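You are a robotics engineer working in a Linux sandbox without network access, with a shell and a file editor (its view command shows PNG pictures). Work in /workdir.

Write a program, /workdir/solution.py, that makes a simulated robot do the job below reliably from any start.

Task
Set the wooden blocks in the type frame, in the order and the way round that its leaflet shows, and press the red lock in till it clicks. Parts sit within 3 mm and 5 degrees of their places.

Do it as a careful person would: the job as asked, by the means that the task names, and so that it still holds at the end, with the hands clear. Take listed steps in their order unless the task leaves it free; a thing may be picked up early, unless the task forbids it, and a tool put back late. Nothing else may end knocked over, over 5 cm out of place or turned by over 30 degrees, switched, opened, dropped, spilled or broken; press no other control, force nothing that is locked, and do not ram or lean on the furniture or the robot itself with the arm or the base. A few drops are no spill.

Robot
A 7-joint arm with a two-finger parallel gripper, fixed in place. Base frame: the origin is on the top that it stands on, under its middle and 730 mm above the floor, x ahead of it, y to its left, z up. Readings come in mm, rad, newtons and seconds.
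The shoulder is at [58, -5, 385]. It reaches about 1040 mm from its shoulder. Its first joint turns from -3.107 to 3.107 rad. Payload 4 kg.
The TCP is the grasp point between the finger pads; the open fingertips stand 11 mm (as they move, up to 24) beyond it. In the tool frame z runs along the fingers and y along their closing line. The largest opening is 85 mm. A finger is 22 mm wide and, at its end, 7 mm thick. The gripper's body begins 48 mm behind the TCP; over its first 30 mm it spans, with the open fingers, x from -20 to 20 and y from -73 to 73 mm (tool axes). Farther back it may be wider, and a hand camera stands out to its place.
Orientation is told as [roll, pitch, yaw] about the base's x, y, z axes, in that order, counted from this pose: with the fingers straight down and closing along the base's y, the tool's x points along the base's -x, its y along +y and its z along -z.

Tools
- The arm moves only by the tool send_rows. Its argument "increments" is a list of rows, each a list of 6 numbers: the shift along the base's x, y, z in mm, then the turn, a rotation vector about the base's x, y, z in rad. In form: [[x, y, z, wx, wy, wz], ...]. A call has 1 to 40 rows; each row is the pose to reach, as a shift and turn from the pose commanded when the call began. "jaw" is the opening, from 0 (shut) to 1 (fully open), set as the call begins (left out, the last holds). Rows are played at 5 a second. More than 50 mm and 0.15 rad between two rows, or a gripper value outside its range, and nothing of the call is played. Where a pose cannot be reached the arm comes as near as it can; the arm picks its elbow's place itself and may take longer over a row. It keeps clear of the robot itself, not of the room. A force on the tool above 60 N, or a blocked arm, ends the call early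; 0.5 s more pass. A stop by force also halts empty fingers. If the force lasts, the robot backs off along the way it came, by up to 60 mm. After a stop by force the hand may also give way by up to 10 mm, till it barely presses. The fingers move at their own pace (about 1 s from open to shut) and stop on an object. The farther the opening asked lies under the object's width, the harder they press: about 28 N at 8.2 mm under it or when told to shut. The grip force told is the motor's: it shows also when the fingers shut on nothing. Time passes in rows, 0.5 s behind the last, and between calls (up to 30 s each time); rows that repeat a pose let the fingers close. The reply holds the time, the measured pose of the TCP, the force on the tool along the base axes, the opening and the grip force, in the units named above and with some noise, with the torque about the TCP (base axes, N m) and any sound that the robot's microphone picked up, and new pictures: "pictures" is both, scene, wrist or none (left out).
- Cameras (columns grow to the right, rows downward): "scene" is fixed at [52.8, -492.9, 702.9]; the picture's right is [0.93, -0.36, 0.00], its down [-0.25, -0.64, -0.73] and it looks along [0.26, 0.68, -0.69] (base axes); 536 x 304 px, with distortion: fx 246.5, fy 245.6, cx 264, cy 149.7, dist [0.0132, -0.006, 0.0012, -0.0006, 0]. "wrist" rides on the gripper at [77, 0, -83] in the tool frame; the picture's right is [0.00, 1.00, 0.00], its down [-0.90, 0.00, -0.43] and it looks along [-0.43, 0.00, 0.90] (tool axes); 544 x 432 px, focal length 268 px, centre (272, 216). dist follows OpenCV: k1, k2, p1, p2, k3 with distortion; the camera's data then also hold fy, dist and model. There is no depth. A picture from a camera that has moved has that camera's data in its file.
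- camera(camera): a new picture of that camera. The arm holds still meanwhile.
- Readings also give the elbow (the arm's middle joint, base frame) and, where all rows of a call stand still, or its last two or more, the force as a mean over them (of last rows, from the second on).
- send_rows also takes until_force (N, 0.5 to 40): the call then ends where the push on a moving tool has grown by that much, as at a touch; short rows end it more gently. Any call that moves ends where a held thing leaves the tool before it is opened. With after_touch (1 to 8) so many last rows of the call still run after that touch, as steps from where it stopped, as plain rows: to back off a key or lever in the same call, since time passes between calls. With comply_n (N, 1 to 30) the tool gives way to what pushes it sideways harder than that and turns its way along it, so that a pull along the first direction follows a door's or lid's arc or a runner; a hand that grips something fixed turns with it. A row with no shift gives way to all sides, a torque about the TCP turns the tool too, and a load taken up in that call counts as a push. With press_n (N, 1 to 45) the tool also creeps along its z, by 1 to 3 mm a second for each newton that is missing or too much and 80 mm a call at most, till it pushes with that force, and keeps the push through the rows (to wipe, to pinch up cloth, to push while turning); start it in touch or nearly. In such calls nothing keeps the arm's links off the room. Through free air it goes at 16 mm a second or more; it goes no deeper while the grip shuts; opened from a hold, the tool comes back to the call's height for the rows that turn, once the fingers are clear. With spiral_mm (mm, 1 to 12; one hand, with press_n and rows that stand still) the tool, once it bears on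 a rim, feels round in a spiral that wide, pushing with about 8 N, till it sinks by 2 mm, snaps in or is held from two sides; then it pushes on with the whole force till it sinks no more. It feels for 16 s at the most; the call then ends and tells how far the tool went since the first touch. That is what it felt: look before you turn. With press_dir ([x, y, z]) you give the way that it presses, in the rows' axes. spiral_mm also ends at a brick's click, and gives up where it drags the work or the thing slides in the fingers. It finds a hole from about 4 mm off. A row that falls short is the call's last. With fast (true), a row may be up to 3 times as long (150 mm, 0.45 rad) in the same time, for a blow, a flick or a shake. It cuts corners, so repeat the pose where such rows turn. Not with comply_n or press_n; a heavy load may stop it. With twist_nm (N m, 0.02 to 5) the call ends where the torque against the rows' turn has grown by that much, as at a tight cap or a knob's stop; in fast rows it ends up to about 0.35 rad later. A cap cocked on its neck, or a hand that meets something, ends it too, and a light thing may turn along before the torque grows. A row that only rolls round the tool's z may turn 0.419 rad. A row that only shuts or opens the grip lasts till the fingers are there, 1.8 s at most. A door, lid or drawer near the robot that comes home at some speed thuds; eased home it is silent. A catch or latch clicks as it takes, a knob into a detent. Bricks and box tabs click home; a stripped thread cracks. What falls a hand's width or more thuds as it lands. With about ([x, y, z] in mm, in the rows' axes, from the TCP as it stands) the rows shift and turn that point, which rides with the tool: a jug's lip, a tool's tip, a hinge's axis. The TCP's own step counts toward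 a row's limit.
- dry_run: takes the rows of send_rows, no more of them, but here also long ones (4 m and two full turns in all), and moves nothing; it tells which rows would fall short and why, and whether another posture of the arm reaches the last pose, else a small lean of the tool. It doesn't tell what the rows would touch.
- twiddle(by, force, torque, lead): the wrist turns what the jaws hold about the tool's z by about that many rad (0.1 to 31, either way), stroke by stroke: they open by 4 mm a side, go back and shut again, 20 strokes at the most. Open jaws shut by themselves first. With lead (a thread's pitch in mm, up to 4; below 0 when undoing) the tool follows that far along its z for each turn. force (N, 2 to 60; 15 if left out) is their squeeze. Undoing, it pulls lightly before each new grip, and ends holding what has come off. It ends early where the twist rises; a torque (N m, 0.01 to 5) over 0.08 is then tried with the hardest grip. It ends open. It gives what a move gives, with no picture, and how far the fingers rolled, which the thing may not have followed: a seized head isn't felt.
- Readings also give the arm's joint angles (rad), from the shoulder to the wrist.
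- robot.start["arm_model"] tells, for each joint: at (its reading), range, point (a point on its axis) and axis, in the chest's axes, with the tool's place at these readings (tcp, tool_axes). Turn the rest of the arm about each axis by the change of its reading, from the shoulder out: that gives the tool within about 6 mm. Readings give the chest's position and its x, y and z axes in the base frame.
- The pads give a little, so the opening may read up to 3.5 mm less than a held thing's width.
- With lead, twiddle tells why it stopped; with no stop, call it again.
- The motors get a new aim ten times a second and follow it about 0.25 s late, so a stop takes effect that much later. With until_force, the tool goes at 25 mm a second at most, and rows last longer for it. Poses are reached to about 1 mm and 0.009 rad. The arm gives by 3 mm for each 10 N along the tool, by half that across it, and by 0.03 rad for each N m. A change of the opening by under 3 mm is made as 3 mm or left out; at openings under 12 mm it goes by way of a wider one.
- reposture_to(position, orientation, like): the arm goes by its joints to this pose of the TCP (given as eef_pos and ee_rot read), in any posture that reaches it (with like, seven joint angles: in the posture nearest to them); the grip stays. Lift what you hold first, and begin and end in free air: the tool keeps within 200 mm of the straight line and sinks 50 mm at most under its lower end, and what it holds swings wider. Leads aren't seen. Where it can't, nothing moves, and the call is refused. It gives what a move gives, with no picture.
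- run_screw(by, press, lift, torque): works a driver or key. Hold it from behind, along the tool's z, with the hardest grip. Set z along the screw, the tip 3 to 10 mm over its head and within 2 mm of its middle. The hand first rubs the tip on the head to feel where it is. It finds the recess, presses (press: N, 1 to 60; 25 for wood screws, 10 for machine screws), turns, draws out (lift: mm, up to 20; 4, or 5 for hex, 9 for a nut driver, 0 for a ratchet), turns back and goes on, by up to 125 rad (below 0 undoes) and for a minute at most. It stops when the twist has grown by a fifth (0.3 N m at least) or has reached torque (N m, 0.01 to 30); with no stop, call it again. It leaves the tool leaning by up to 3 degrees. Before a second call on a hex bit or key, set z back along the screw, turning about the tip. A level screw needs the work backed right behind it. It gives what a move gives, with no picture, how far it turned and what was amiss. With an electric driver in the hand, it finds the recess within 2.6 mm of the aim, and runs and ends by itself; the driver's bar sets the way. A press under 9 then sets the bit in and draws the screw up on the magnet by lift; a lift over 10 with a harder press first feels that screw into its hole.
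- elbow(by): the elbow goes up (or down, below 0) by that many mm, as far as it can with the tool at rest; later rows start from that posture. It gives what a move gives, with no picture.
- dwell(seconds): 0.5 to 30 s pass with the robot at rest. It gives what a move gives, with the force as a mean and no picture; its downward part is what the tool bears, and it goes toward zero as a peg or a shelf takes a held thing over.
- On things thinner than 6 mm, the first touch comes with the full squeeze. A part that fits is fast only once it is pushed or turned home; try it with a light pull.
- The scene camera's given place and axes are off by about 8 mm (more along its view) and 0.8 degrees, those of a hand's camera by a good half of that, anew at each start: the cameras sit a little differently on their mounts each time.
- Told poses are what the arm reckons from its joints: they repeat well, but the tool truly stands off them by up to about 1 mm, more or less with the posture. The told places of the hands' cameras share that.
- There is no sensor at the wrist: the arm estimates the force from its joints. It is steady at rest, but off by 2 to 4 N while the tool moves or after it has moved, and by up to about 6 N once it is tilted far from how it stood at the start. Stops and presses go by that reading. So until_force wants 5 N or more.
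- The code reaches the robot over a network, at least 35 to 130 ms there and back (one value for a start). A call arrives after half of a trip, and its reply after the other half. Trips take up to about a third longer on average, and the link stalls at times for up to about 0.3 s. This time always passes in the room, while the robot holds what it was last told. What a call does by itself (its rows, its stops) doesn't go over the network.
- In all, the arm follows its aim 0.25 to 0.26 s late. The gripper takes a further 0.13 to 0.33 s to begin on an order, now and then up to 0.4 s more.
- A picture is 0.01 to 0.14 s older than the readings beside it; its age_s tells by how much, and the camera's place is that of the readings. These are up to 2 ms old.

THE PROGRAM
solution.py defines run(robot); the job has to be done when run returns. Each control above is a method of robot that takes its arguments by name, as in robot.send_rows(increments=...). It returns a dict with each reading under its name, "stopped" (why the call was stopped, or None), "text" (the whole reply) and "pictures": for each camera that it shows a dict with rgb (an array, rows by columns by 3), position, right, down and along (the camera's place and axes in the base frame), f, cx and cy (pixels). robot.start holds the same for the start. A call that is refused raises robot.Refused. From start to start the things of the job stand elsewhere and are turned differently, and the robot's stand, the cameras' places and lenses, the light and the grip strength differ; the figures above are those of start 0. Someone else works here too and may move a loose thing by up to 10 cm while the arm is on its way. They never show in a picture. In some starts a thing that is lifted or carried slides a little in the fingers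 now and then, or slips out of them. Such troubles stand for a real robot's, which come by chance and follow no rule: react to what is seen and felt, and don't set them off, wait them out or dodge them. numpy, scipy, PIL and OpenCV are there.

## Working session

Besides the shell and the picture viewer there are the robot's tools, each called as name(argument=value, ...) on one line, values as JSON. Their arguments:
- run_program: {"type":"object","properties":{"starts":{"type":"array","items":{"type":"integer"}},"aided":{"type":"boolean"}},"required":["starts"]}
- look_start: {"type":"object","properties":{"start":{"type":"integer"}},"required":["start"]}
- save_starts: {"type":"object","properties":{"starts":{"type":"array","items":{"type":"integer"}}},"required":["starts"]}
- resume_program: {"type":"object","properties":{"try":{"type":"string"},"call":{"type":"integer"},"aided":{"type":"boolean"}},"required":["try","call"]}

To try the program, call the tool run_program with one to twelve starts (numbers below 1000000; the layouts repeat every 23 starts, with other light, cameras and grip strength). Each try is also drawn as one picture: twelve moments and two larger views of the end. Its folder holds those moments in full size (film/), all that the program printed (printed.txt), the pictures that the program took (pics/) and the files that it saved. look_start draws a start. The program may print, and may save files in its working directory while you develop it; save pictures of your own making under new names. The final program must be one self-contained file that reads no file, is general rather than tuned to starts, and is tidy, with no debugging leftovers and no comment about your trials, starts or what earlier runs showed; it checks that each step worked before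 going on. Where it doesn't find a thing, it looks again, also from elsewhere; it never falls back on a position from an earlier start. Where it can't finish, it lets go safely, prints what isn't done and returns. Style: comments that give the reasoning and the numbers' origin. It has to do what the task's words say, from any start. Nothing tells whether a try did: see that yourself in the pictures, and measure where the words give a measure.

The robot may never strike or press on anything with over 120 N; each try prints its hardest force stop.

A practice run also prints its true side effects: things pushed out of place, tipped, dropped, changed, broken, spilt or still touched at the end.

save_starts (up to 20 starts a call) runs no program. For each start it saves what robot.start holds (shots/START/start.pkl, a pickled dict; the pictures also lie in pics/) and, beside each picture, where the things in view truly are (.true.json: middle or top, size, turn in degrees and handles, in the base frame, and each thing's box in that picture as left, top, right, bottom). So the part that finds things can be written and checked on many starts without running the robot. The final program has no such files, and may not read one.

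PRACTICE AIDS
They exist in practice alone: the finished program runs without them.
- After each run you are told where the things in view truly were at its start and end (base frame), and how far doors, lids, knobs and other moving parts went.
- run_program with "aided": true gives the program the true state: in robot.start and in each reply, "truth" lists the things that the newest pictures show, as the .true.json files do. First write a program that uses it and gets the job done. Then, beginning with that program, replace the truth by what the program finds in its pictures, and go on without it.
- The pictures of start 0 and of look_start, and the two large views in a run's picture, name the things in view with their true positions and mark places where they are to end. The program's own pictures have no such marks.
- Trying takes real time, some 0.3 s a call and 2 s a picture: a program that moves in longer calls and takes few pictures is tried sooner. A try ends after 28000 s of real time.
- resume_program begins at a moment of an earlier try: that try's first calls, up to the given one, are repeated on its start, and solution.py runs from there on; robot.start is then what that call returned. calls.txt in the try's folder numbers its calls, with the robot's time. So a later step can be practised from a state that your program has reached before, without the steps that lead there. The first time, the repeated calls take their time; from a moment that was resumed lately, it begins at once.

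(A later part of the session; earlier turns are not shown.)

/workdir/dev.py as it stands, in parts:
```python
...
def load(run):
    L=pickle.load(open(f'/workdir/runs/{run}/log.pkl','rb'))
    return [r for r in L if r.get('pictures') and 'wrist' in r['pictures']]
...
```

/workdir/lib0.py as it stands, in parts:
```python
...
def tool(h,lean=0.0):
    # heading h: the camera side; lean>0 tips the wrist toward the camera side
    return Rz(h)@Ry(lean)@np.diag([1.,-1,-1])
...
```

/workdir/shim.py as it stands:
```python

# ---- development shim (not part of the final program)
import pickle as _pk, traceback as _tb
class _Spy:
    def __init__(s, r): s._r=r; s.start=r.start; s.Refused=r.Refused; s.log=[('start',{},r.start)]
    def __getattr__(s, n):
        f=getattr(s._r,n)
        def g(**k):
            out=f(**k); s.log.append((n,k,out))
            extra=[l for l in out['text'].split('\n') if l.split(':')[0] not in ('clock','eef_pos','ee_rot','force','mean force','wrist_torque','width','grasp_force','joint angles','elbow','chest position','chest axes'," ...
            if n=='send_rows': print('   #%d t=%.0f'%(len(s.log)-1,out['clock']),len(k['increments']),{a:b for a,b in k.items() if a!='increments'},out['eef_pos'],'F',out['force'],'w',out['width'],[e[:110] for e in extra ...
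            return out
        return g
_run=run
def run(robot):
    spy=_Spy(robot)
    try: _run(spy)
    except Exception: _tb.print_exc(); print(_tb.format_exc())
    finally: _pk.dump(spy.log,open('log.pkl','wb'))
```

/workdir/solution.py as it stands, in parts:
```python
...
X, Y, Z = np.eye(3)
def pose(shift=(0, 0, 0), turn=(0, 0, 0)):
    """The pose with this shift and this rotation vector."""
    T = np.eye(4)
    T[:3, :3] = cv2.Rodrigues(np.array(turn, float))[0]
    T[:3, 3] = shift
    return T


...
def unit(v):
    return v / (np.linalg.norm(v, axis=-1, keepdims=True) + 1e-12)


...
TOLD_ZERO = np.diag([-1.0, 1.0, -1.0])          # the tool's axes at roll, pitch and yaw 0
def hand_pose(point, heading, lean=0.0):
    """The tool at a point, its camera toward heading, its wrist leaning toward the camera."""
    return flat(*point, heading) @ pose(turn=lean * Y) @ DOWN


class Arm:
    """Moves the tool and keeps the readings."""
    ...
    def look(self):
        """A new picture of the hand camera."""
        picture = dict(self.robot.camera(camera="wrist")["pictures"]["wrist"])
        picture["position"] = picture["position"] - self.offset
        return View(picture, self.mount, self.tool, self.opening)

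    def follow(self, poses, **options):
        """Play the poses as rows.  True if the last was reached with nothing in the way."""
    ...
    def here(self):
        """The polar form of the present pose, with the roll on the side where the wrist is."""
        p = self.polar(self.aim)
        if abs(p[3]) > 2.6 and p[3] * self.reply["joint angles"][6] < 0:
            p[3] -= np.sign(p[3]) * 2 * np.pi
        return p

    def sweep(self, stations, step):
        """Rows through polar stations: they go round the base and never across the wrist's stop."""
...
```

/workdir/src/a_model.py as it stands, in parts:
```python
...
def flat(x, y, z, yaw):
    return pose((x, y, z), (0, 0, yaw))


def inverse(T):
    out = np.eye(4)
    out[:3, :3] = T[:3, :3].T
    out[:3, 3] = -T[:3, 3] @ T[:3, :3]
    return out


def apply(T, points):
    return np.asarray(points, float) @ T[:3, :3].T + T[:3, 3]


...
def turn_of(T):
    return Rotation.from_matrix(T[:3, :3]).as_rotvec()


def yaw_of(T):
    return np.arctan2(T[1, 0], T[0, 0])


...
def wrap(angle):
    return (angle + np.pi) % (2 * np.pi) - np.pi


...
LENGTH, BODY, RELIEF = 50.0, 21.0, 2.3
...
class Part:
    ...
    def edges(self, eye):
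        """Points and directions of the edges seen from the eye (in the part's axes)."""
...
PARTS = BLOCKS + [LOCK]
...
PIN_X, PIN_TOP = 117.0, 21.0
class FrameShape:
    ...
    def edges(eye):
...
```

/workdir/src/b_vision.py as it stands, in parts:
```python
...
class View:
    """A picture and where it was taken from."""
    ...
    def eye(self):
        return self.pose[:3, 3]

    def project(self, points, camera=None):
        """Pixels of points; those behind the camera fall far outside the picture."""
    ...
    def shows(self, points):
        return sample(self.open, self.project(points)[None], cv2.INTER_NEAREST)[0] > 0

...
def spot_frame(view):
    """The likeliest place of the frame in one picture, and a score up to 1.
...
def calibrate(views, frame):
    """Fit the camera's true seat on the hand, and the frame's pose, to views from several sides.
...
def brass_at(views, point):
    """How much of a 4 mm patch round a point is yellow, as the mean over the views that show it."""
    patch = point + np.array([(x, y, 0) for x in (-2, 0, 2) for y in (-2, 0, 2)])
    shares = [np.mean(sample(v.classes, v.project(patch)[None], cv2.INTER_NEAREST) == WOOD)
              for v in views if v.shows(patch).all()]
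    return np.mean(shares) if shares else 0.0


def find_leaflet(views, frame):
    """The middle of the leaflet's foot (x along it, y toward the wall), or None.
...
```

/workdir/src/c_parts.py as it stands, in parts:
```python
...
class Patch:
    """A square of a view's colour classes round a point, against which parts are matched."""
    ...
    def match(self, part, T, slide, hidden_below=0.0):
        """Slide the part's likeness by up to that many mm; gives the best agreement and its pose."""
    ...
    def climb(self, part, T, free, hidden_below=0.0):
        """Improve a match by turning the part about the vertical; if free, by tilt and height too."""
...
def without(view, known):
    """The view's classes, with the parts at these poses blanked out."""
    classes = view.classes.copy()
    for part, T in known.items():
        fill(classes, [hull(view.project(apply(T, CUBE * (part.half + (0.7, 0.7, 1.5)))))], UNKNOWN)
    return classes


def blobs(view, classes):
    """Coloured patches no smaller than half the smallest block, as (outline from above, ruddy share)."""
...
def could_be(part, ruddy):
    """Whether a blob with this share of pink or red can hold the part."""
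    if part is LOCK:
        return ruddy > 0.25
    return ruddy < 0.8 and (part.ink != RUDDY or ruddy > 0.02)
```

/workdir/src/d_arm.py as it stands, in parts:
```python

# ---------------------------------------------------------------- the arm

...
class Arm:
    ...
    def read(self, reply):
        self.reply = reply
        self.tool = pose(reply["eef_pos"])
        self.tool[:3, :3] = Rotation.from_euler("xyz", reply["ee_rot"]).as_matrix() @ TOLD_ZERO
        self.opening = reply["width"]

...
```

View /workdir/runs/007_start3/film.png

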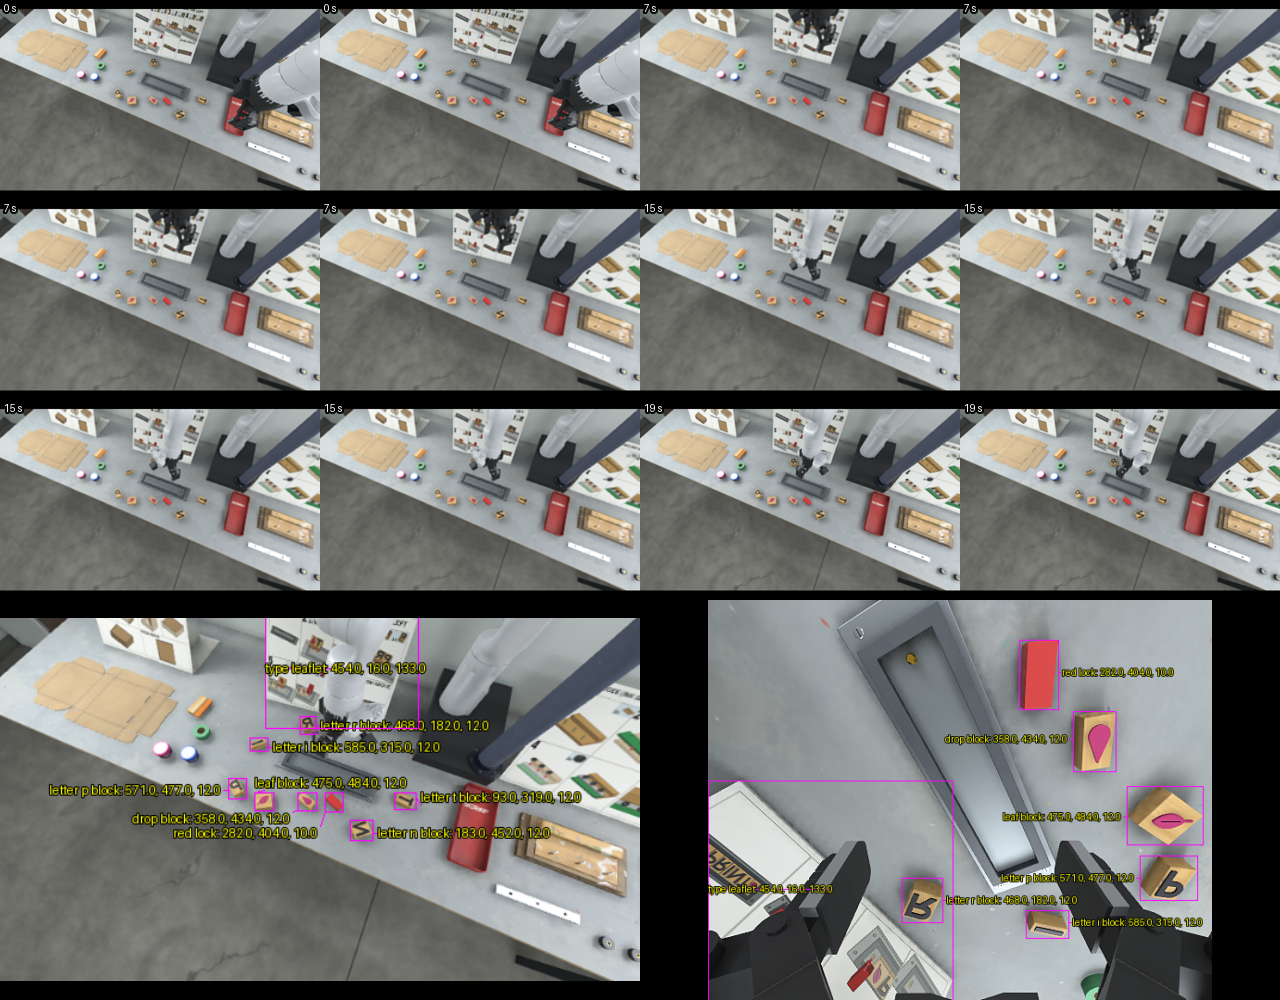

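```bash
cd /workdir; python3 -c "
import pickle,numpy as np,cv2
np.set_printoptions(precision=2,suppress=True,linewidth=200)
ims=[]
for s in range(12):
    L=pickle.load(open(f'runs/007_start{s}/log.pkl','rb'))
    st=L[0][2]; p=st['pictures']['scene']
    fr=[t for t in st['truth'] if 'frame' in t['name']] if 'truth' in st else None
    print(s,np.array(p['position']),np.array(p['along']),fr and {k:v for k,v in fr[0].items() if k not in('box',)})
    ims.append(p['rgb'][:,:,::-1])
cv2.imwrite('tmp/scenes.png',np.vstack([np.hstack(ims[i:i+3]) for i in range(0,12,3)]))
print(st.keys()); print(st['text'][:3000])
"
```

```text
0 [  52.8 -492.9  702.9] [ 0.26  0.68 -0.69] []
1 [ 225.9 -643.4  544.6] [ 0.57  0.64 -0.52] []
2 [ 221.7 -645.6  540.7] [ 0.16  0.42 -0.89] []
3 [221.6 646.5 700.3] [ 0.15 -0.33 -0.93] []
4 [  58.1 -496.2  544.6] [ 0.78  0.36 -0.52] []
5 [ 222.3 -491.5  544.4] [ 0.22  0.81 -0.54] []
6 [ 54.6 643.1 543.7] [ 0.43 -0.67 -0.61] []
7 [399.7 494.  701.4] [-0.03 -0.57 -0.82] []
8 [218.1 495.7 700.7] [-0.18 -0.41 -0.89] []
9 [ 50.8 644.5 701.2] [ 0.08 -0.52 -0.85] []
10 [ 398.  -640.8  545.5] [-0.19  0.88 -0.44] []
11 [  57.1 -494.9  544.3] [ 0.68  0.49 -0.55] []
dict_keys(['stopped', 'text', 'clock', 'eef_pos', 'ee_rot', 'force', 'wrist_torque', 'width', 'grasp_force', 'joint angles', 'elbow', 'chest position', 'chest axes', 'truth', 'pictures', 'arm_model'])
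clock: 0.0
eef_pos: [543.1, -16.9, 306.1]
ee_rot: [0.0, 0.0, 0.002]
force: [0.0, 0.0, 0.0]
wrist_torque: [0.0, 0.0, 0.0]
width: 85.3
grasp_force: 0.0
joint angles: [0.695, 0.885, 1.456, 1.56, -0.881, 1.489, -2.347]
elbow: [320.0, 202.9, 646.0]
chest position: [0.0, -0.1, 384.8]
chest axes: [[1.0, 0.0002, 0.0], [-0.0002, 1.0, 0.0], [0.0, 0.0, 1.0]]
```

View /workdir/tmp/scenes.png

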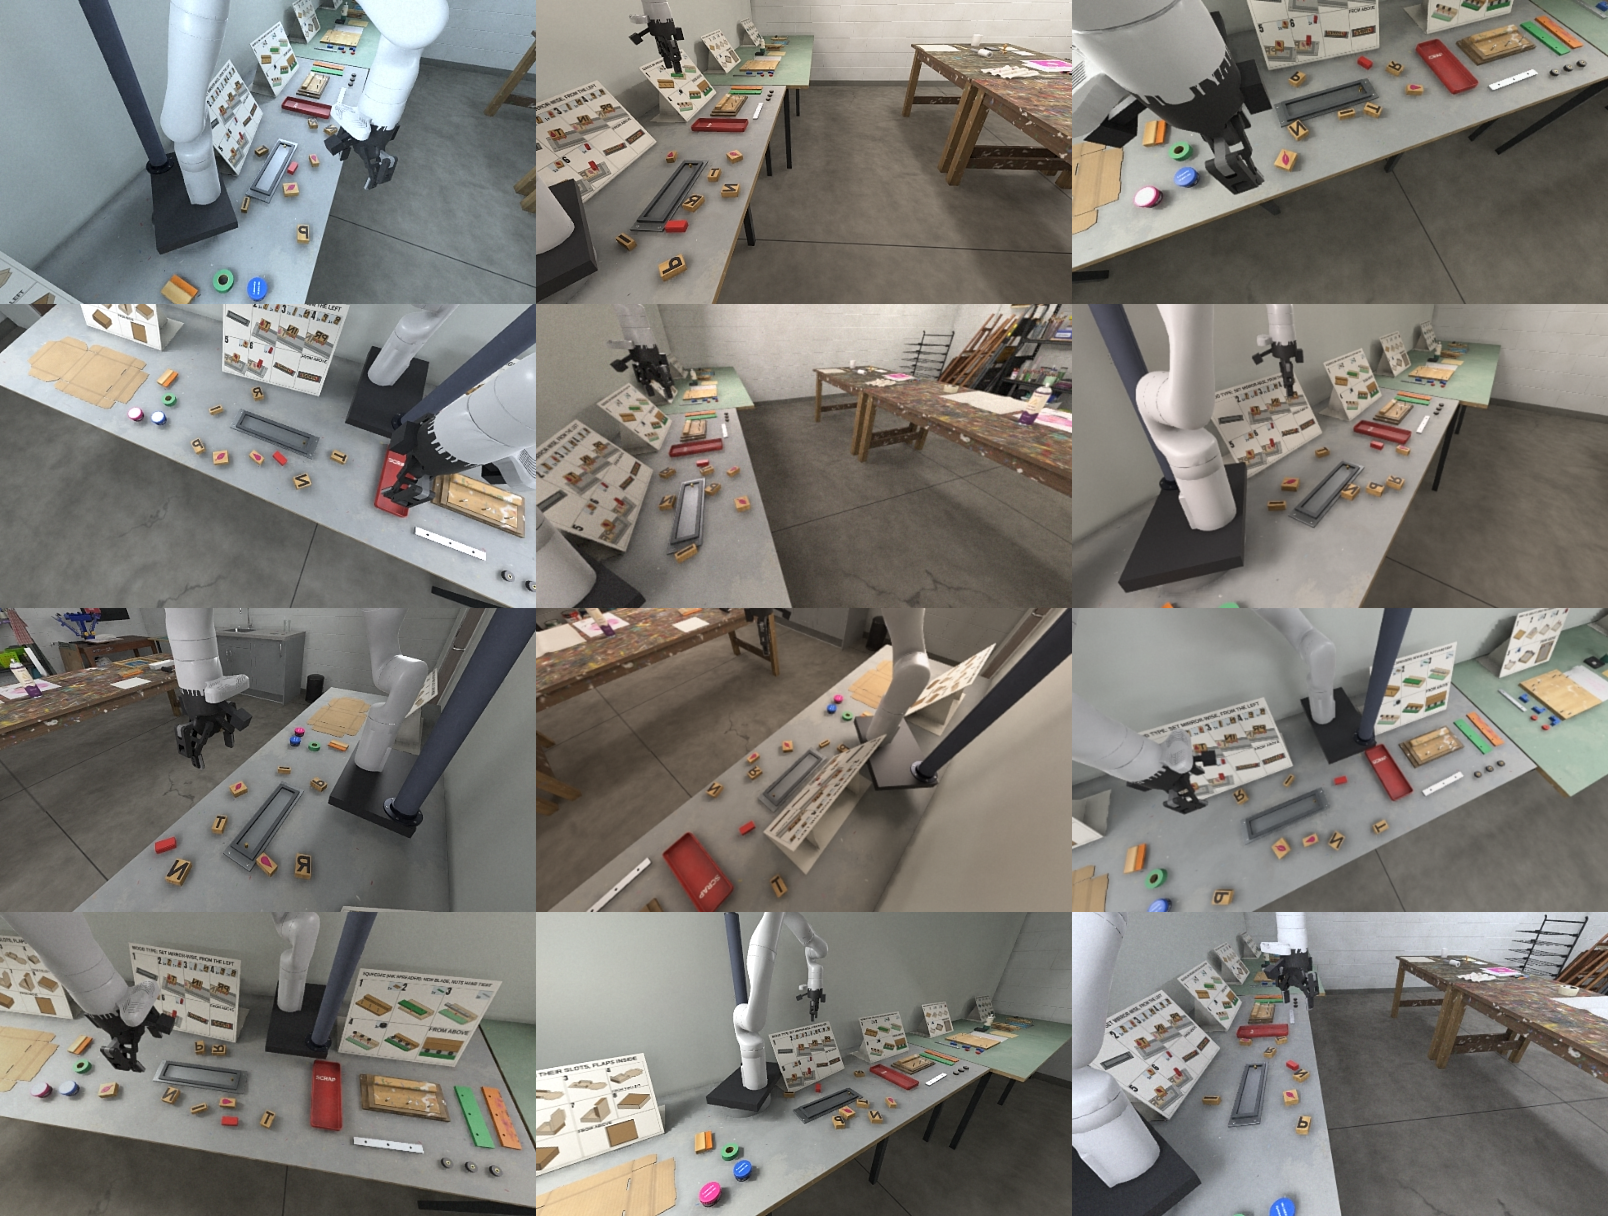

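```bash
cd /workdir; cat > tmp/job.py <<'E'

def run(robot):
    arm=Arm(robot)
    for P,tgt in (((420,-200,720),(-30,130,1100)),((480,120,720),(-70,130,1150))):
        P=np.array(P,float); z=unit(np.array(tgt)-P); z=unit(z+0.35*Z)
        x=unit(Z-z*(Z@z)); y=np.cross(z,x)
        R=np.c_[x,y,z]
        rot=Rotation.from_matrix(R@TOLD_ZERO.T).as_euler('xyz')
        try:
            r=robot.reposture_to(position=P.tolist(),orientation=rot.tolist()); print(r['text'])
            robot.camera(camera='wrist')
        except robot.Refused as e: print(e)
E
cat src/*.py tmp/job.py shim.py > solution.py
```

```text
(no output)
```

run_program(starts=[0])

```text
start 0: the program ran to its end; ended at 0 s after 2 calls; force stops 0; side effects: none; picture: runs/008_start0/film.png
truly, at the start (base frame, mm): drop block middle [492.0, 72.0, 12.0], turned 168.0 degrees; letter t block middle [320.0, 199.0, 12.0], turned -72.0 degrees; letter n block middle [662.0, 216.0, 12.0], turned -72.0 degrees; letter i block middle [174.0, -27.0, 12.0], turned 149.0 degrees; letter r block middle [612.0, 288.0, 12.0], turned -18.0 degrees; letter p block middle [302.0, -189.0, 12.0], turned -27.0 degrees; leaf block middle [342.0, -25.0, 12.0], turned -105.0 degrees; red lock middle [396.0, 66.0, 10.0], turned -51.0 degrees; blue ink middle [120.0, -283.0, 14.0], turned 65.0 degrees; green tape middle [46.0, -230.0, 10.0], turned 45.0 degrees
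truly, at the end (base frame, mm): drop block middle [492.0, 72.0, 12.0], turned 168.0 degrees; letter t block middle [320.0, 199.0, 12.0], turned -72.0 degrees; letter n block middle [662.0, 216.0, 12.0], turned -72.0 degrees; letter i block middle [174.0, -27.0, 12.0], turned 149.0 degrees; letter r block middle [612.0, 288.0, 12.0], turned -18.0 degrees; letter p block middle [302.0, -189.0, 12.0], turned -27.0 degrees; leaf block middle [342.0, -25.0, 12.0], turned -105.0 degrees; red lock middle [396.0, 66.0, 10.0], turned -51.0 degrees; blue ink middle [120.0, -283.0, 14.0], turned 65.0 degrees; green tape middle [46.0, -230.0, 10.0], turned 45.0 degrees
it found no way there; nothing moved
it found no way there; nothing moved
```

```bash
cd /workdir; cat > tmp/job.py <<'E'

def run(robot):
    arm=Arm(robot)
    a=arm.here()
    b=a.copy(); b[3]=0; b[0]=-0.3; b[1]=450; b[2]=400
    arm.follow(arm.sweep([a,b],45))
    W=arm.aim[:3,3]+309.5*Z
    poses=[]
    for l in np.arange(0.1,3.31,0.1):
        T=hand_pose((0,0,0),-0.3,-l); T[:3,3]=W+309.5*T[:3,2]+0*Z
        poses.append(T)
    arm.follow(poses); arm.look()
    T=arm.aim
    arm.follow([T@pose(turn=k*0.14*Z) for k in range(1,12)]); arm.look()
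    T=arm.aim
    arm.follow([T@pose(turn=k*0.14*Z) for k in range(1,7)]); arm.look()
E
cat src/*.py tmp/job.py shim.py > solution.py
```

```text
(no output)
```

run_program(starts=[0], aided=true)

```text
start 0: the program ran to its end; ended at 17 s after 7 calls; force stops 0; side effects: none; picture: runs/009_start0/film.png
truly, at the start (base frame, mm): drop block middle [492.0, 72.0, 12.0], turned 168.0 degrees; letter t block middle [320.0, 199.0, 12.0], turned -72.0 degrees; letter n block middle [662.0, 216.0, 12.0], turned -72.0 degrees; letter i block middle [174.0, -27.0, 12.0], turned 149.0 degrees; letter r block middle [612.0, 288.0, 12.0], turned -18.0 degrees; letter p block middle [302.0, -189.0, 12.0], turned -27.0 degrees; leaf block middle [342.0, -25.0, 12.0], turned -105.0 degrees; red lock middle [396.0, 66.0, 10.0], turned -51.0 degrees; blue ink middle [120.0, -283.0, 14.0], turned 65.0 degrees; green tape middle [46.0, -230.0, 10.0], turned 45.0 degrees
truly, at the end (base frame, mm): drop block middle [492.0, 72.0, 12.0], turned 168.0 degrees; letter t block middle [320.0, 199.0, 12.0], turned -72.0 degrees; letter n block middle [662.0, 216.0, 12.0], turned -72.0 degrees; letter i block middle [174.0, -27.0, 12.0], turned 149.0 degrees; letter r block middle [612.0, 288.0, 12.0], turned -18.0 degrees; letter p block middle [302.0, -189.0, 12.0], turned -27.0 degrees; leaf block middle [342.0, -25.0, 12.0], turned -105.0 degrees; red lock middle [396.0, 66.0, 10.0], turned -51.0 degrees
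   #1 t=5 22 {} [489.6, -133.0, 400.4] F [-0.7, 0.2, 2.3] w 85.3 []
   #2 t=12 33 {} [442.6, -118.9, 1015.3] F [2.3, -1.9, -0.5] w 85.3 []
   #4 t=15 11 {} [442.8, -119.1, 1015.1] F [1.5, -0.2, -2.4] w 85.3 []
   #6 t=17 6 {} [442.9, -118.3, 1015.8] F [1.6, 0.5, -1.8] w 85.3 []
```

```bash
cd /workdir; cat > dv.py <<'E'
import pickle,glob,sys,time
import numpy as np, cv2
np.set_printoptions(precision=2,suppress=True,linewidth=200)
for f in sorted(glob.glob('/workdir/src/*.py')): exec(compile(open(f).read(),f,'exec'),globals())
def LOG(run): return pickle.load(open(f'/workdir/runs/{run}/log.pkl','rb'))
def sheet(ims,name,cols=3,scale=1):
    ims=[cv2.resize(np.ascontiguousarray(i),None,fx=scale,fy=scale,interpolation=cv2.INTER_CUBIC) if scale!=1 else i for i in ims]
    while len(ims)%cols: ims.append(np.zeros_like(ims[0]))
    cv2.imwrite(f'/workdir/tmp/{name}.png',np.vstack([np.hstack(ims[i:i+cols]) for i in range(0,len(ims),cols)]))
E
python3 -c "
from dv import *
L=LOG('009_start0')
P=[r['pictures']['wrist'] for n,k,r in L if n=='camera']
sheet([p['rgb'][:,:,::-1] for p in P],'up')
for p in P: print({k:np.array(v) for k,v in p.items() if k!='rgb'})
"
```

```text
{'position': array([ 382.5, -100.6,  921.6]), 'right': array([-0.3 , -0.95,  0.  ]), 'down': array([ 0.92, -0.28, -0.29]), 'along': array([ 0.27, -0.08,  0.96]), 'f': array(267.8), 'cx': array(272.), 'cy': array(216.), 'age_s': array(0.03)}
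{'position': array([ 429.9, -196.4,  933.1]), 'right': array([ 0.94, -0.32,  0.15]), 'down': array([ 0.35,  0.83, -0.42]), 'along': array([0.01, 0.45, 0.89]), 'f': array(267.8), 'cx': array(272.), 'cy': array(216.), 'age_s': array(0.03)}
{'position': array([ 491.9, -189.6,  942.1]), 'right': array([0.86, 0.49, 0.11]), 'down': array([-0.37,  0.77, -0.52]), 'along': array([-0.34,  0.41,  0.85]), 'f': array(267.8), 'cx': array(272.), 'cy': array(216.), 'age_s': array(0.04)}
```

View /workdir/tmp/up.png

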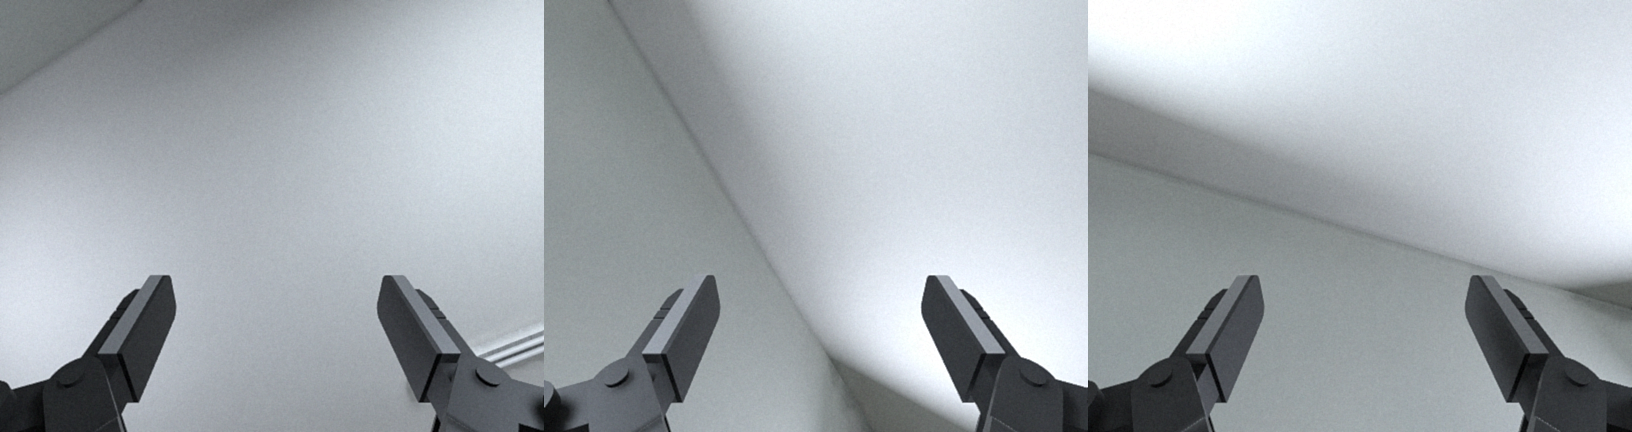

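```bash
cd /workdir; cat >> dv.py <<'E'
class FakeRobot:
    def __init__(s,start): s.start=start
def views_of(L,mount=np.eye(4)):
    arm=Arm(FakeRobot(L[0][2])); out=[]
    for n,k,r in L[1:]:
        if 'eef_pos' in r: arm.read(r)
        if n=='camera' and 'wrist' in r['pictures']:
            p=dict(r['pictures']['wrist']); p['position']=p['position']-arm.offset
            v=View(p,mount,arm.tool,arm.opening); v.tool=arm.tool.copy(); v.truth=r.get('truth'); v.opening=arm.opening; out.append(v)
    return out
NAMES={'drop block':'drop','letter t block':'T','letter n block':'N','letter i block':'I','letter r block':'R','letter p block':'P','leaf block':'leaf','red lock':'lock'}
BY={p.name:p for p in PARTS}
E
python3 -c "
from dv import *
L=LOG('007_start3')
for n,k,r in L:
    if n=='camera': print(r.keys()); print(r['truth']); break
"
```

```text
dict_keys(['stopped', 'text', 'taken', 'truth', 'pictures'])
[{'name': 'drop block', 'centre': [358.0, 434.0, 12.0], 'size': [27.0, 50.0, 23.0], 'yaw': -107.0, 'tilt': 0, 'foot_top_z': [0.0, 23.0]}, {'name': 'letter t block', 'centre': [93.0, 319.0, 12.0], 'size': [31.0, 50.0, 23.0], 'yaw': 85.0, 'tilt': 0, 'foot_top_z': [0.0, 23.0]}, {'name': 'letter n block', 'centre': [183.0, 452.0, 12.0], 'size': [40.0, 50.0, 23.0], 'yaw': 132.0, 'tilt': 0, 'foot_top_z': [0.0, 23.0]}, {'name': 'letter i block', 'centre': [585.0, 315.0, 12.0], 'size': [19.0, 50.0, 23.0], 'yaw': -43.0, 'tilt': 0, 'foot_top_z': [0.0, 23.0]}, {'name': 'letter r block', 'centre': [468.0, 182.0, 12.0], 'size': [37.0, 50.0, 23.0], 'yaw': -139.0, 'tilt': 0, 'foot_top_z': [0.0, 23.0]}, {'name': 'letter p block', 'centre': [571.0, 477.0, 12.0], 'size': [34.0, 50.0, 23.0], 'yaw': -126.0, 'tilt': 0, 'foot_top_z': [0.0, 23.0]}, {'name': 'leaf block', 'centre': [475.0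, 484.0, 12.0], 'size': [44.0, 50.0, 23.0], 'yaw': 122.0, 'tilt': 0, 'foot_top_z': [0.0, 23.0]}, {'name': 'red lock', 'centre': [282.0, 404.0, 10.0], 'size': [24.0, 50.0, 21.0], 'yaw': 67.0, 'tilt': 0, 'foot_top_z': [0.0, 21.0]}, {'name': 'scrap tray', 'centre': [-105.0, 315.0, 13.0], 'size': [95.0, 245.0, 25.0], 'yaw': 180.0, 'tilt': 0, 'foot_top_z': [0.0, 25.0]}]
```

```bash
cd /workdir; cat >> dv.py <<'E'
def truths(L):
    out={}
    for n,k,r in L:
        for t in r.get('truth') or []:
            out.setdefault(NAMES.get(t['name'],t['name']),t)
    return out
def tpose(t): return flat(t['centre'][0],t['centre'][1],BODY/2,np.radians(t['yaw']))
E
cat > t2.py <<'E'
from dv import *
res={}
for s in range(12):
    L=LOG(f'007_start{s}'); V=views_of(L); t0=time.time()
    sc=[spot_frame(v) for v in V[1:2]]
    T=sc[0][1]; t1=time.time()
    mount,F,sup=calibrate(V,T); t2=time.time()
    b=[brass_at(V,apply(F,(k*PIN_X,0,PIN_TOP-2))) for k in (1,-1)]
    if b[1]>b[0]: F=F@pose(turn=np.pi*Z)
    ls,LT=find_leaflet(V,F); t3=time.time()
    tr=truths(L).get('type leaflet')
    print(s,'%.2f'%sc[0][0],mount[:3,3],turn_of(mount)*1000,F[:2,3],'%.1f'%np.degrees(yaw_of(F)),'sup %.2f'%sup,np.array(b),'leaf %.2f'%ls,apply(inverse(F),LT[:3,3])[:2],'%.0f'%np.degrees(wrap(yaw_of(LT)-yaw_of(F))),tr and apply(inverse(LT),tr['centre'])[:2],'t %.1f %.1f %.1f'%(t1-t0,t2-t1,t3-t2))
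    res[s]=(mount,F,LT)
pickle.dump(res,open('tmp/cal.pkl','wb'))
E
python3 t2.py
```

```text
0 0.39 [-3.1  -0.74  4.75] [10.33  3.2  11.01] [334.42 102.72] 44.2 sup 0.90 [1. 0.] leaf 1.00 [108.43 150.28] 11 [-1.49 93.74] t 1.4 2.5 1.7
1 0.40 [ 4.26 -1.57 -0.89] [-2.    3.26  1.87] [335.11 102.69] 45.1 sup 0.82 [1. 0.] leaf 0.87 [100.96 245.05] -3 [-11.03  91.93] t 1.4 2.6 1.5
2 0.30 [-3.74 -3.84 -5.72] [-0.88  2.03  3.87] [ 359.49 -214.32] -0.6 sup 0.86 [1. 0.] leaf 0.99 [ 63.39 193.62] -4 [-1.14 91.65] t 1.4 1.9 1.5
3 0.47 [12.67 15.95  9.6 ] [ 28.75 -29.82 -19.03] [339.59 317.49] -179.3 sup 0.64 [0.   0.56] leaf 0.73 [-101.82  206.48] 8 [ 3.78 96.73] t 1.6 2.2 1.3
4 0.36 [-0.47  1.06 -6.94] [-7.65 -3.86 -1.62] [371.02  67.21] 45.2 sup 0.90 [1. 0.] leaf 0.99 [ 95.48 165.22] 3 [ 0.44 93.31] t 1.3 1.7 1.6
5 0.37 [-1.13 18.08  6.86] [41.95  1.76 14.32] [367.12 141.41] 44.8 sup 0.59 [0.43 0.  ] leaf 0.57 [111.8  247.99] -4 [-6.92 96.25] t 1.4 2.0 1.8
6 0.51 [-3.57 -2.15 -1.93] [-0.37 -3.31 -7.08] [263.06 305.19] 90.3 sup 0.79 [0.91 0.  ] leaf 0.67 [324.38 235.38] -6 None t 1.4 2.3 1.7
7 0.52 [-2.02  2.78 -5.13] [0.51 0.66 8.53] [406.08 102.95] 44.5 sup 0.84 [1. 0.] leaf 0.32 [71.76 85.36] -7 [-59.25  68.29] t 1.6 2.4 1.9
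8 0.48 [18.68 15.52  1.03] [ 31.1  -36.89  -2.87] [340.22 315.66] 179.4 sup 0.73 [0.   0.52] leaf 0.80 [-120.93  186.9 ] 2 [-5.25 92.65] t 1.7 2.2 1.5
9 0.44 [20.83 17.57  2.68] [ 32.36 -44.95  -1.29] [336.37 317.1 ] 179.8 sup 0.69 [0.   0.37] leaf 0.68 [-119.15  193.95] -4 [-2.47 91.94] t 1.4 2.1 1.4
10 0.61 [-0.62  2.79  3.98] [-2.76 -1.59  5.27] [374.79  61.4 ] 44.2 sup 0.84 [0.33 0.  ] leaf 0.82 [103.57 202.7 ] 9 [-20.49  89.27] t 1.2 1.6 1.0
11 0.60 [-1.43  1.19  3.86] [ 2.25 -2.69  2.68] [407.6  102.54] 45.1 sup 0.94 [1. 0.] leaf 1.00 [ 99.52 200.7 ] -6 [ 0.02 94.49] t 1.3 1.9 1.3
```

```bash
cd /workdir; cat >> dv.py <<'E'
def draw(v,items,scale=1):
    im=cv2.resize(v.rgb[:,:,::-1].astype(np.uint8),None,fx=scale,fy=scale,interpolation=cv2.INTER_CUBIC)
    for shape,T,col in items:
        p=shape.edges(apply(inverse(T),v.eye))[0]
        for u in v.project(apply(T,p)):
            u=(u+0.5)*scale-0.5
            if abs(u).max()<5000: cv2.circle(im,tuple(int(round(a*16)) for a in u),8,col,-1,cv2.LINE_AA,4)
    return im
E
python3 -c "
from dv import *
C=pickle.load(open('tmp/cal.pkl','rb'))
s=9;m,F,_=C[s]
V=views_of(LOG(f'007_start{s}'),m)
sheet([draw(v,[(FrameShape,F,(0,255,0))]) for v in V],'a')
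"
```

```text
(no output)
```

View /workdir/tmp/a.png

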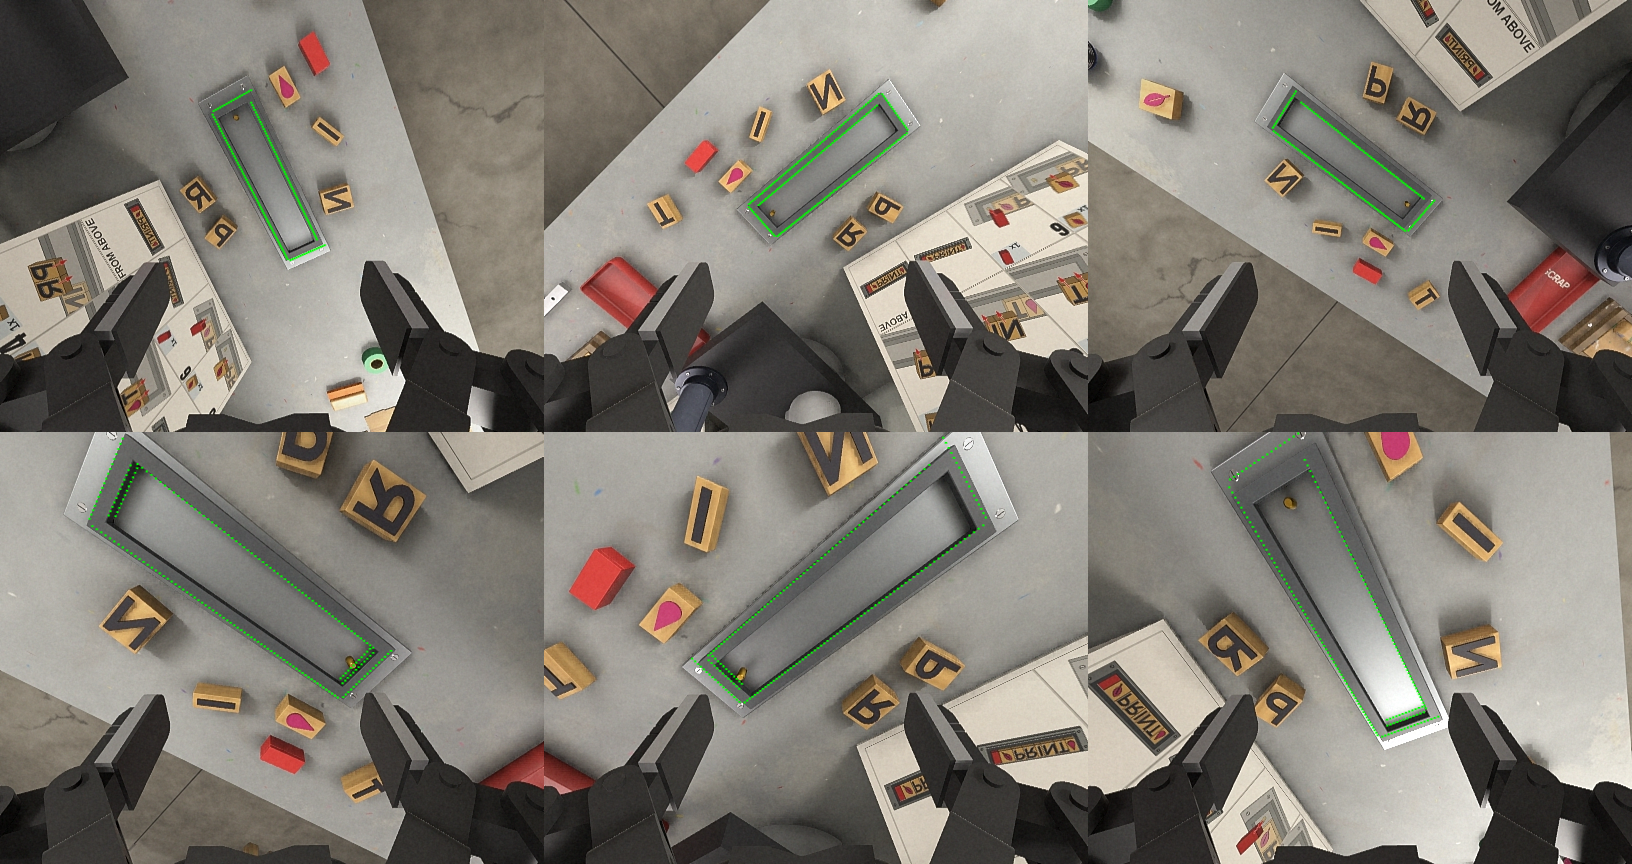

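```bash
cd /workdir; python3 - <<'E'
s=open('src/c_parts.py').read()
i=s.index('# ---------------------------------------------------------------- the arm') if '# ---------------------------------------------------------------- the arm' in s else len(s)
s=s[:i].rstrip()+'''


UPRIGHT = [np.eye(4)]
TUMBLED = [pose(turn=k * np.pi / 2 * axis) for k, axis in ((1, Y), (-1, Y), (1, X), (-1, X), (2, X))]


def sightings(view, parts, known, plausible, ways=UPRIGHT):
    """Every good match of these parts to the view's blobs, as (score, part, pose)."""
    classes, found = without(view, known), []
    for outline, ruddy in blobs(view, classes):
        middle = (outline.min(axis=0) + outline.max(axis=0)) / 2
        radius = np.linalg.norm(outline - middle, axis=1).max()
        if radius > 110 or not plausible(middle):
            continue
        patch = Patch(view, classes, middle, radius + 55)
        for part, way in itertools.product(parts, ways):
            if not could_be(part, ruddy):
                continue
            height = np.abs(way[2, :3]) @ part.half
            tried = [patch.match(part, flat(*middle[:2], height, yaw) @ way, max(10, radius - 20))
                     for yaw in np.arange(0, np.pi * (2 - part.either_way), np.pi / 10)]
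            tried.sort(key=lambda t: -t[0])
            for score, T in tried[:3]:
                if score > 0.6:
                    score, T = patch.climb(part, T, False)
                    found.append((score, part, T))
    return found
'''
open('src/c_parts.py','w').write(s)
E
cat > t3.py <<'E'
from dv import *
C=pickle.load(open('tmp/cal.pkl','rb'))
out={}
for s in map(int,sys.argv[1:]):
    L=LOG(f'007_start{s}'); V=views_of(L); tr=truths(L); F=C[s][1]
    def plausible(p):
        u=apply(inverse(F),p); return abs(u[0])<480 and -260<u[1]<330
    for i,v in enumerate(V):
        t0=time.time(); S=sightings(v,PARTS,{},plausible); out[s,i]=[(a,p.name,T) for a,p,T in S]
        line=''
        for p in PARTS:
            if p.name not in tr: line+=' %s ?'%p.name; continue
            TT=tpose(tr[p.name])
            def ok(T): 
                d=wrap(yaw_of(T)-yaw_of(TT)); d=abs(wrap(2*d)/2) if p.either_way else abs(d)
                return np.linalg.norm(T[:2,3]-TT[:2,3])<22 and d<0.25
            good=max([a for a,q,T in S if q is p and ok(T)],default=0)
            rival=max([a for a,q,T in S if not(q is p and ok(T)) and (q is p or np.linalg.norm(T[:2,3]-TT[:2,3])<15)],default=0)
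            vis=v.shows(apply(TT,p.corners)).mean()
            line+=' %s %s'%(p.name[:2],'%.2f/%.2f%s'%(good,rival,'!' if rival>good else ' ') if vis>0.9 else '  --      ')
        print(s,i,'%.1fs'%(time.time()-t0),line,flush=True)
pickle.dump(out,open('tmp/sight%s.pkl'%sys.argv[1],'wb'))
E
(python3 t3.py 0 1 2 3 4 5 > tmp/o1 &  python3 t3.py 6 7 8 9 10 11 > tmp/o2; wait); cat tmp/o1 tmp/o2
```

```text
0 0 6.7s  dr 0.91/0.81  T 0.80/0.76  N 0.85/0.78  I 0.83/0.75  R   --       P   --       le 0.94/0.88  lo 0.93/0.86 
0 1 7.3s  dr 0.93/0.81  T 0.81/0.79  N   --       I 0.82/0.81  R   --       P 0.84/0.81  le 0.93/0.88  lo 0.93/0.00 
0 2 5.4s  dr 0.91/0.82  T 0.84/0.79  N 0.83/0.79  I 0.82/0.77  R 0.88/0.86  P   --       le 0.92/0.89  lo 0.93/0.00 
0 3 2.8s  dr 0.95/0.87  T   --       N   --       I   --       R   --       P   --       le   --       lo 0.95/0.00 
0 4 3.4s  dr 0.96/0.82  T 0.90/0.83  N   --       I 0.89/0.82  R   --       P   --       le   --       lo 0.96/0.79 
0 5 3.9s  dr 0.94/0.85  T 0.89/0.83  N   --       I   --       R   --       P   --       le   --       lo 0.96/0.00 
1 0 4.0s  dr 0.90/0.82  T 0.81/0.77  N 0.76/0.76  I 0.84/0.77  R 0.81/0.83! P   --       le 0.91/0.88  lo 0.95/0.00 
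1 1 4.5s  dr 0.91/0.81  T 0.83/0.77  N 0.80/0.72  I 0.77/0.79! R 0.77/0.79! P   --       le 0.93/0.88  lo 0.94/0.00 
1 2 5.1s  dr 0.88/0.81  T 0.81/0.77  N 0.78/0.72  I 0.83/0.79  R 0.81/0.80  P   --       le 0.92/0.88  lo 0.95/0.88 
1 3 4.6s  dr 0.91/0.84  T 0.89/0.80  N   --       I   --       R 0.89/0.82  P   --       le 0.93/0.90  lo   --      
1 4 3.7s  dr   --       T 0.90/0.82  N 0.90/0.79  I 0.89/0.85  R 0.86/0.85  P   --       le   --       lo   --      
1 5 4.7s  dr   --       T 0.86/0.82  N 0.86/0.81  I   --       R 0.89/0.87  P   --       le 0.92/0.88  lo   --      
2 0 6.4s  dr   --       T 0.76/0.76! N 0.78/0.75  I 0.71/0.78! R 0.00/0.76! P 0.77/0.76  le   --       lo 0.93/0.00 
2 1 6.3s  dr   --       T 0.80/0.75  N 0.80/0.74  I 0.78/0.79! R 0.81/0.82! P 0.78/0.82! le 0.87/0.85  lo 0.95/0.00 
2 2 6.0s  dr 0.89/0.80  T 0.76/0.75  N 0.77/0.75  I 0.72/0.78! R 0.81/0.82! P 0.79/0.82! le 0.87/0.85  lo 0.95/0.93 
2 3 3.8s  dr   --       T 0.85/0.78  N 0.86/0.78  I 0.80/0.79  R   --       P   --       le 0.89/0.86  lo   --      
2 4 3.0s  dr   --       T   --       N 0.90/0.79  I 0.88/0.79  R   --       P   --       le 0.90/0.86  lo   --      
2 5 4.1s  dr   --       T 0.86/0.81  N   --       I 0.86/0.77  R   --       P 0.89/0.85  le   --       lo 0.94/0.00 
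3 0 5.0s  dr 0.83/0.83! T 0.82/0.80  N 0.83/0.81  I   --       R   --       P 0.87/0.81  le 0.86/0.85  lo 0.94/0.00 
3 1 6.6s  dr 0.91/0.80  T   --       N 0.84/0.77  I 0.85/0.83  R 0.77/0.80! P   --       le   --       lo 0.94/0.85 
3 2 6.0s  dr 0.89/0.80  T 0.83/0.74  N 0.82/0.76  I   --       R 0.80/0.79  P 0.85/0.79  le 0.93/0.89  lo 0.95/0.00 
3 3 3.0s  dr 0.93/0.85  T   --       N 0.91/0.84  I   --       R   --       P   --       le   --       lo 0.95/0.00 
3 4 2.8s  dr   --       T   --       N 0.91/0.81  I   --       R 0.86/0.85  P   --       le   --       lo 0.97/0.00 
3 5 4.9s  dr 0.93/0.84  T   --       N   --       I   --       R 0.86/0.85  P   --       le 0.94/0.91  lo 0.97/0.00 
4 0 6.8s  dr 0.88/0.79  T 0.79/0.77  N 0.75/0.77! I 0.74/0.83! R 0.84/0.82  P 0.71/0.82! le 0.86/0.84  lo 0.94/0.00 
4 1 7.5s  dr   --       T 0.83/0.78  N 0.72/0.78! I 0.75/0.77! R 0.84/0.82  P 0.77/0.82! le 0.89/0.86  lo   --      
4 2 7.5s  dr 0.88/0.79  T 0.77/0.77  N 0.72/0.77! I 0.82/0.77  R 0.78/0.80! P 0.71/0.80! le 0.89/0.87  lo   --      
4 3 5.8s  dr 0.89/0.82  T   --       N 0.84/0.81  I   --       R   --       P 0.85/0.88! le   --       lo   --      
4 4 3.5s  dr   --       T   --       N 0.86/0.76  I   --       R   --       P 0.86/0.78  le 0.90/0.86  lo   --      
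4 5 4.4s  dr 0.89/0.83  T   --       N 0.85/0.75  I 0.83/0.81  R   --       P 0.87/0.80  le 0.86/0.84  lo   --      
5 0 4.8s  dr 0.89/0.82  T 0.83/0.79  N 0.77/0.73  I 0.80/0.74  R 0.72/0.76! P 0.74/0.76! le 0.93/0.88  lo 0.94/0.00 
5 1 3.6s  dr   --       T 0.83/0.79  N 0.77/0.71  I 0.72/0.75! R 0.80/0.80  P 0.79/0.80! le 0.91/0.87  lo   --      
5 2 5.9s  dr 0.90/0.83  T 0.76/0.74  N 0.73/0.72  I 0.75/0.78! R 0.79/0.81! P 0.83/0.81  le 0.91/0.87  lo   --      
5 3 4.3s  dr   --       T 0.83/0.82  N 0.87/0.81  I 0.84/0.83  R   --       P 0.92/0.88  le   --       lo   --      
5 4 3.2s  dr   --       T   --       N 0.86/0.74  I 0.84/0.74  R   --       P   --       le   --       lo   --      
5 5 3.2s  dr   --       T   --       N 0.88/0.76  I 0.89/0.81  R   --       P   --       le   --       lo   --      
6 0 5.5s  dr 0.85/0.77  T 0.80/0.86! N 0.82/0.80  I 0.79/0.83! R 0.77/0.80! P 0.81/0.79  le 0.81/0.78  lo 0.91/0.00 
6 1 5.2s  dr 0.89/0.79  T 0.81/0.76  N   --       I 0.80/0.77  R 0.81/0.80  P 0.82/0.80  le 0.86/0.82  lo   --      
6 2 5.4s  dr 0.85/0.77  T 0.81/0.75  N 0.75/0.75! I 0.80/0.76  R 0.79/0.80! P 0.83/0.80  le 0.83/0.81  lo 0.91/0.89 
6 3 4.5s  dr 0.84/0.79  T 0.83/0.79  N   --       I   --       R 0.85/0.85! P   --       le   --       lo   --      
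6 4 3.6s  dr 0.87/0.80  T   --       N   --       I   --       R 0.87/0.85  P 0.83/0.85! le 0.86/0.84  lo   --      
6 5 3.4s  dr   --       T   --       N   --       I   --       R   --       P   --       le 0.85/0.83  lo   --      
7 0 9.8s  dr 0.89/0.78  T 0.00/0.74! N 0.82/0.75  I 0.81/0.75  R 0.78/0.82! P 0.89/0.82  le 0.92/0.87  lo   --      
7 1 8.9s  dr 0.87/0.78  T 0.62/0.74! N   --       I 0.78/0.77  R 0.82/0.84! P 0.89/0.84  le 0.87/0.84  lo   --      
7 2 7.5s  dr 0.84/0.78  T   --       N 0.83/0.77  I 0.72/0.76! R 0.82/0.85! P 0.90/0.85  le 0.87/0.85  lo 0.94/0.00 
7 3 4.3s  dr   --       T   --       N   --       I 0.82/0.83! R   --       P   --       le 0.89/0.88  lo   --      
7 4 3.7s  dr   --       T   --       N   --       I   --       R   --       P 0.91/0.87  le 0.88/0.85  lo   --      
7 5 4.3s  dr   --       T   --       N   --       I   --       R 0.84/0.85! P   --       le   --       lo   --      
8 0 4.8s  dr 0.90/0.79  T   --       N 0.85/0.76  I 0.80/0.78  R 0.82/0.82  P 0.81/0.82! le 0.91/0.87  lo 0.95/0.00 
8 1 4.7s  dr 0.90/0.79  T 0.84/0.78  N 0.85/0.79  I 0.78/0.78  R 0.78/0.80! P   --       le 0.94/0.88  lo   --      
8 2 3.6s  dr 0.87/0.78  T 0.81/0.77  N 0.85/0.77  I 0.78/0.76  R 0.83/0.82  P 0.83/0.82  le 0.91/0.87  lo 0.93/0.86 
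8 3 2.6s  dr 0.89/0.82  T   --       N 0.90/0.84  I 0.85/0.84  R   --       P   --       le 0.91/0.88  lo 0.93/0.00 
8 4 3.8s  dr 0.92/0.82  T   --       N   --       I 0.85/0.79  R 0.84/0.84! P   --       le   --       lo   --      
8 5 3.1s  dr 0.91/0.80  T   --       N   --       I 0.85/0.81  R 0.88/0.87  P   --       le 0.93/0.89  lo   --      
9 0 3.2s  dr 0.92/0.81  T   --       N 0.82/0.72  I 0.82/0.78  R 0.77/0.80! P 0.80/0.80  le   --       lo 0.95/0.00 
9 1 4.1s  dr 0.91/0.81  T 0.84/0.79  N 0.80/0.74  I 0.82/0.79  R 0.75/0.79! P 0.78/0.79! le   --       lo 0.94/0.85 
9 2 4.5s  dr 0.89/0.80  T 0.82/0.78  N 0.77/0.73  I 0.79/0.76  R 0.78/0.78  P 0.81/0.78  le 0.88/0.83  lo 0.94/0.85 
9 3 2.6s  dr 0.91/0.84  T   --       N 0.88/0.75  I 0.85/0.82  R 0.87/0.85  P   --       le   --       lo 0.95/0.00 
9 4 3.1s  dr 0.93/0.84  T   --       N   --       I 0.88/0.85  R 0.85/0.86! P 0.86/0.86  le   --       lo 0.95/0.00 
9 5 2.8s  dr   --       T   --       N 0.89/0.80  I 0.89/0.81  R 0.86/0.87! P   --       le   --       lo   --      
10 0 3.3s  dr 0.92/0.84  T 0.80/0.76  N 0.82/0.75  I 0.79/0.75  R   --       P 0.79/0.74  le 0.90/0.87  lo 0.95/0.93 
10 1 4.9s  dr   --       T 0.84/0.78  N 0.82/0.77  I 0.78/0.79! R 0.85/0.85! P 0.82/0.85! le 0.92/0.87  lo 0.96/0.00 
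10 2 4.7s  dr 0.92/0.83  T 0.83/0.78  N 0.81/0.76  I 0.81/0.78  R 0.81/0.83! P 0.84/0.83  le 0.93/0.88  lo 0.94/0.68 
10 3 3.4s  dr 0.94/0.87  T 0.90/0.83  N 0.90/0.82  I 0.89/0.82  R   --       P 0.91/0.80  le 0.95/0.91  lo   --      
10 4 2.6s  dr   --       T   --       N   --       I 0.87/0.79  R   --       P 0.89/0.80  le 0.95/0.90  lo 0.97/0.00 
10 5 3.0s  dr   --       T 0.90/0.82  N   --       I   --       R   --       P 0.87/0.81  le 0.94/0.90  lo   --      
11 0 3.7s  dr   --       T 0.85/0.81  N 0.79/0.75  I 0.79/0.75  R 0.81/0.81! P   --       le 0.92/0.90  lo 0.95/0.84 
11 1 4.1s  dr   --       T   --       N 0.83/0.75  I 0.79/0.74  R   --       P 0.83/0.75  le 0.92/0.88  lo 0.95/0.00 
11 2 3.4s  dr 0.93/0.85  T 0.85/0.81  N 0.80/0.74  I 0.83/0.75  R 0.79/0.80! P 0.78/0.80! le 0.91/0.87  lo 0.94/0.00 
11 3 2.2s  dr   --       T   --       N   --       I 0.89/0.78  R   --       P   --       le 0.94/0.91  lo   --      
11 4 2.1s  dr   --       T   --       N   --       I 0.87/0.82  R   --       P 0.89/0.83  le 0.95/0.91  lo   --      
11 5 2.3s  dr   --       T   --       N 0.92/0.81  I 0.87/0.78  R 0.89/0.85  P   --       le   --       lo 0.97/0.00 
```

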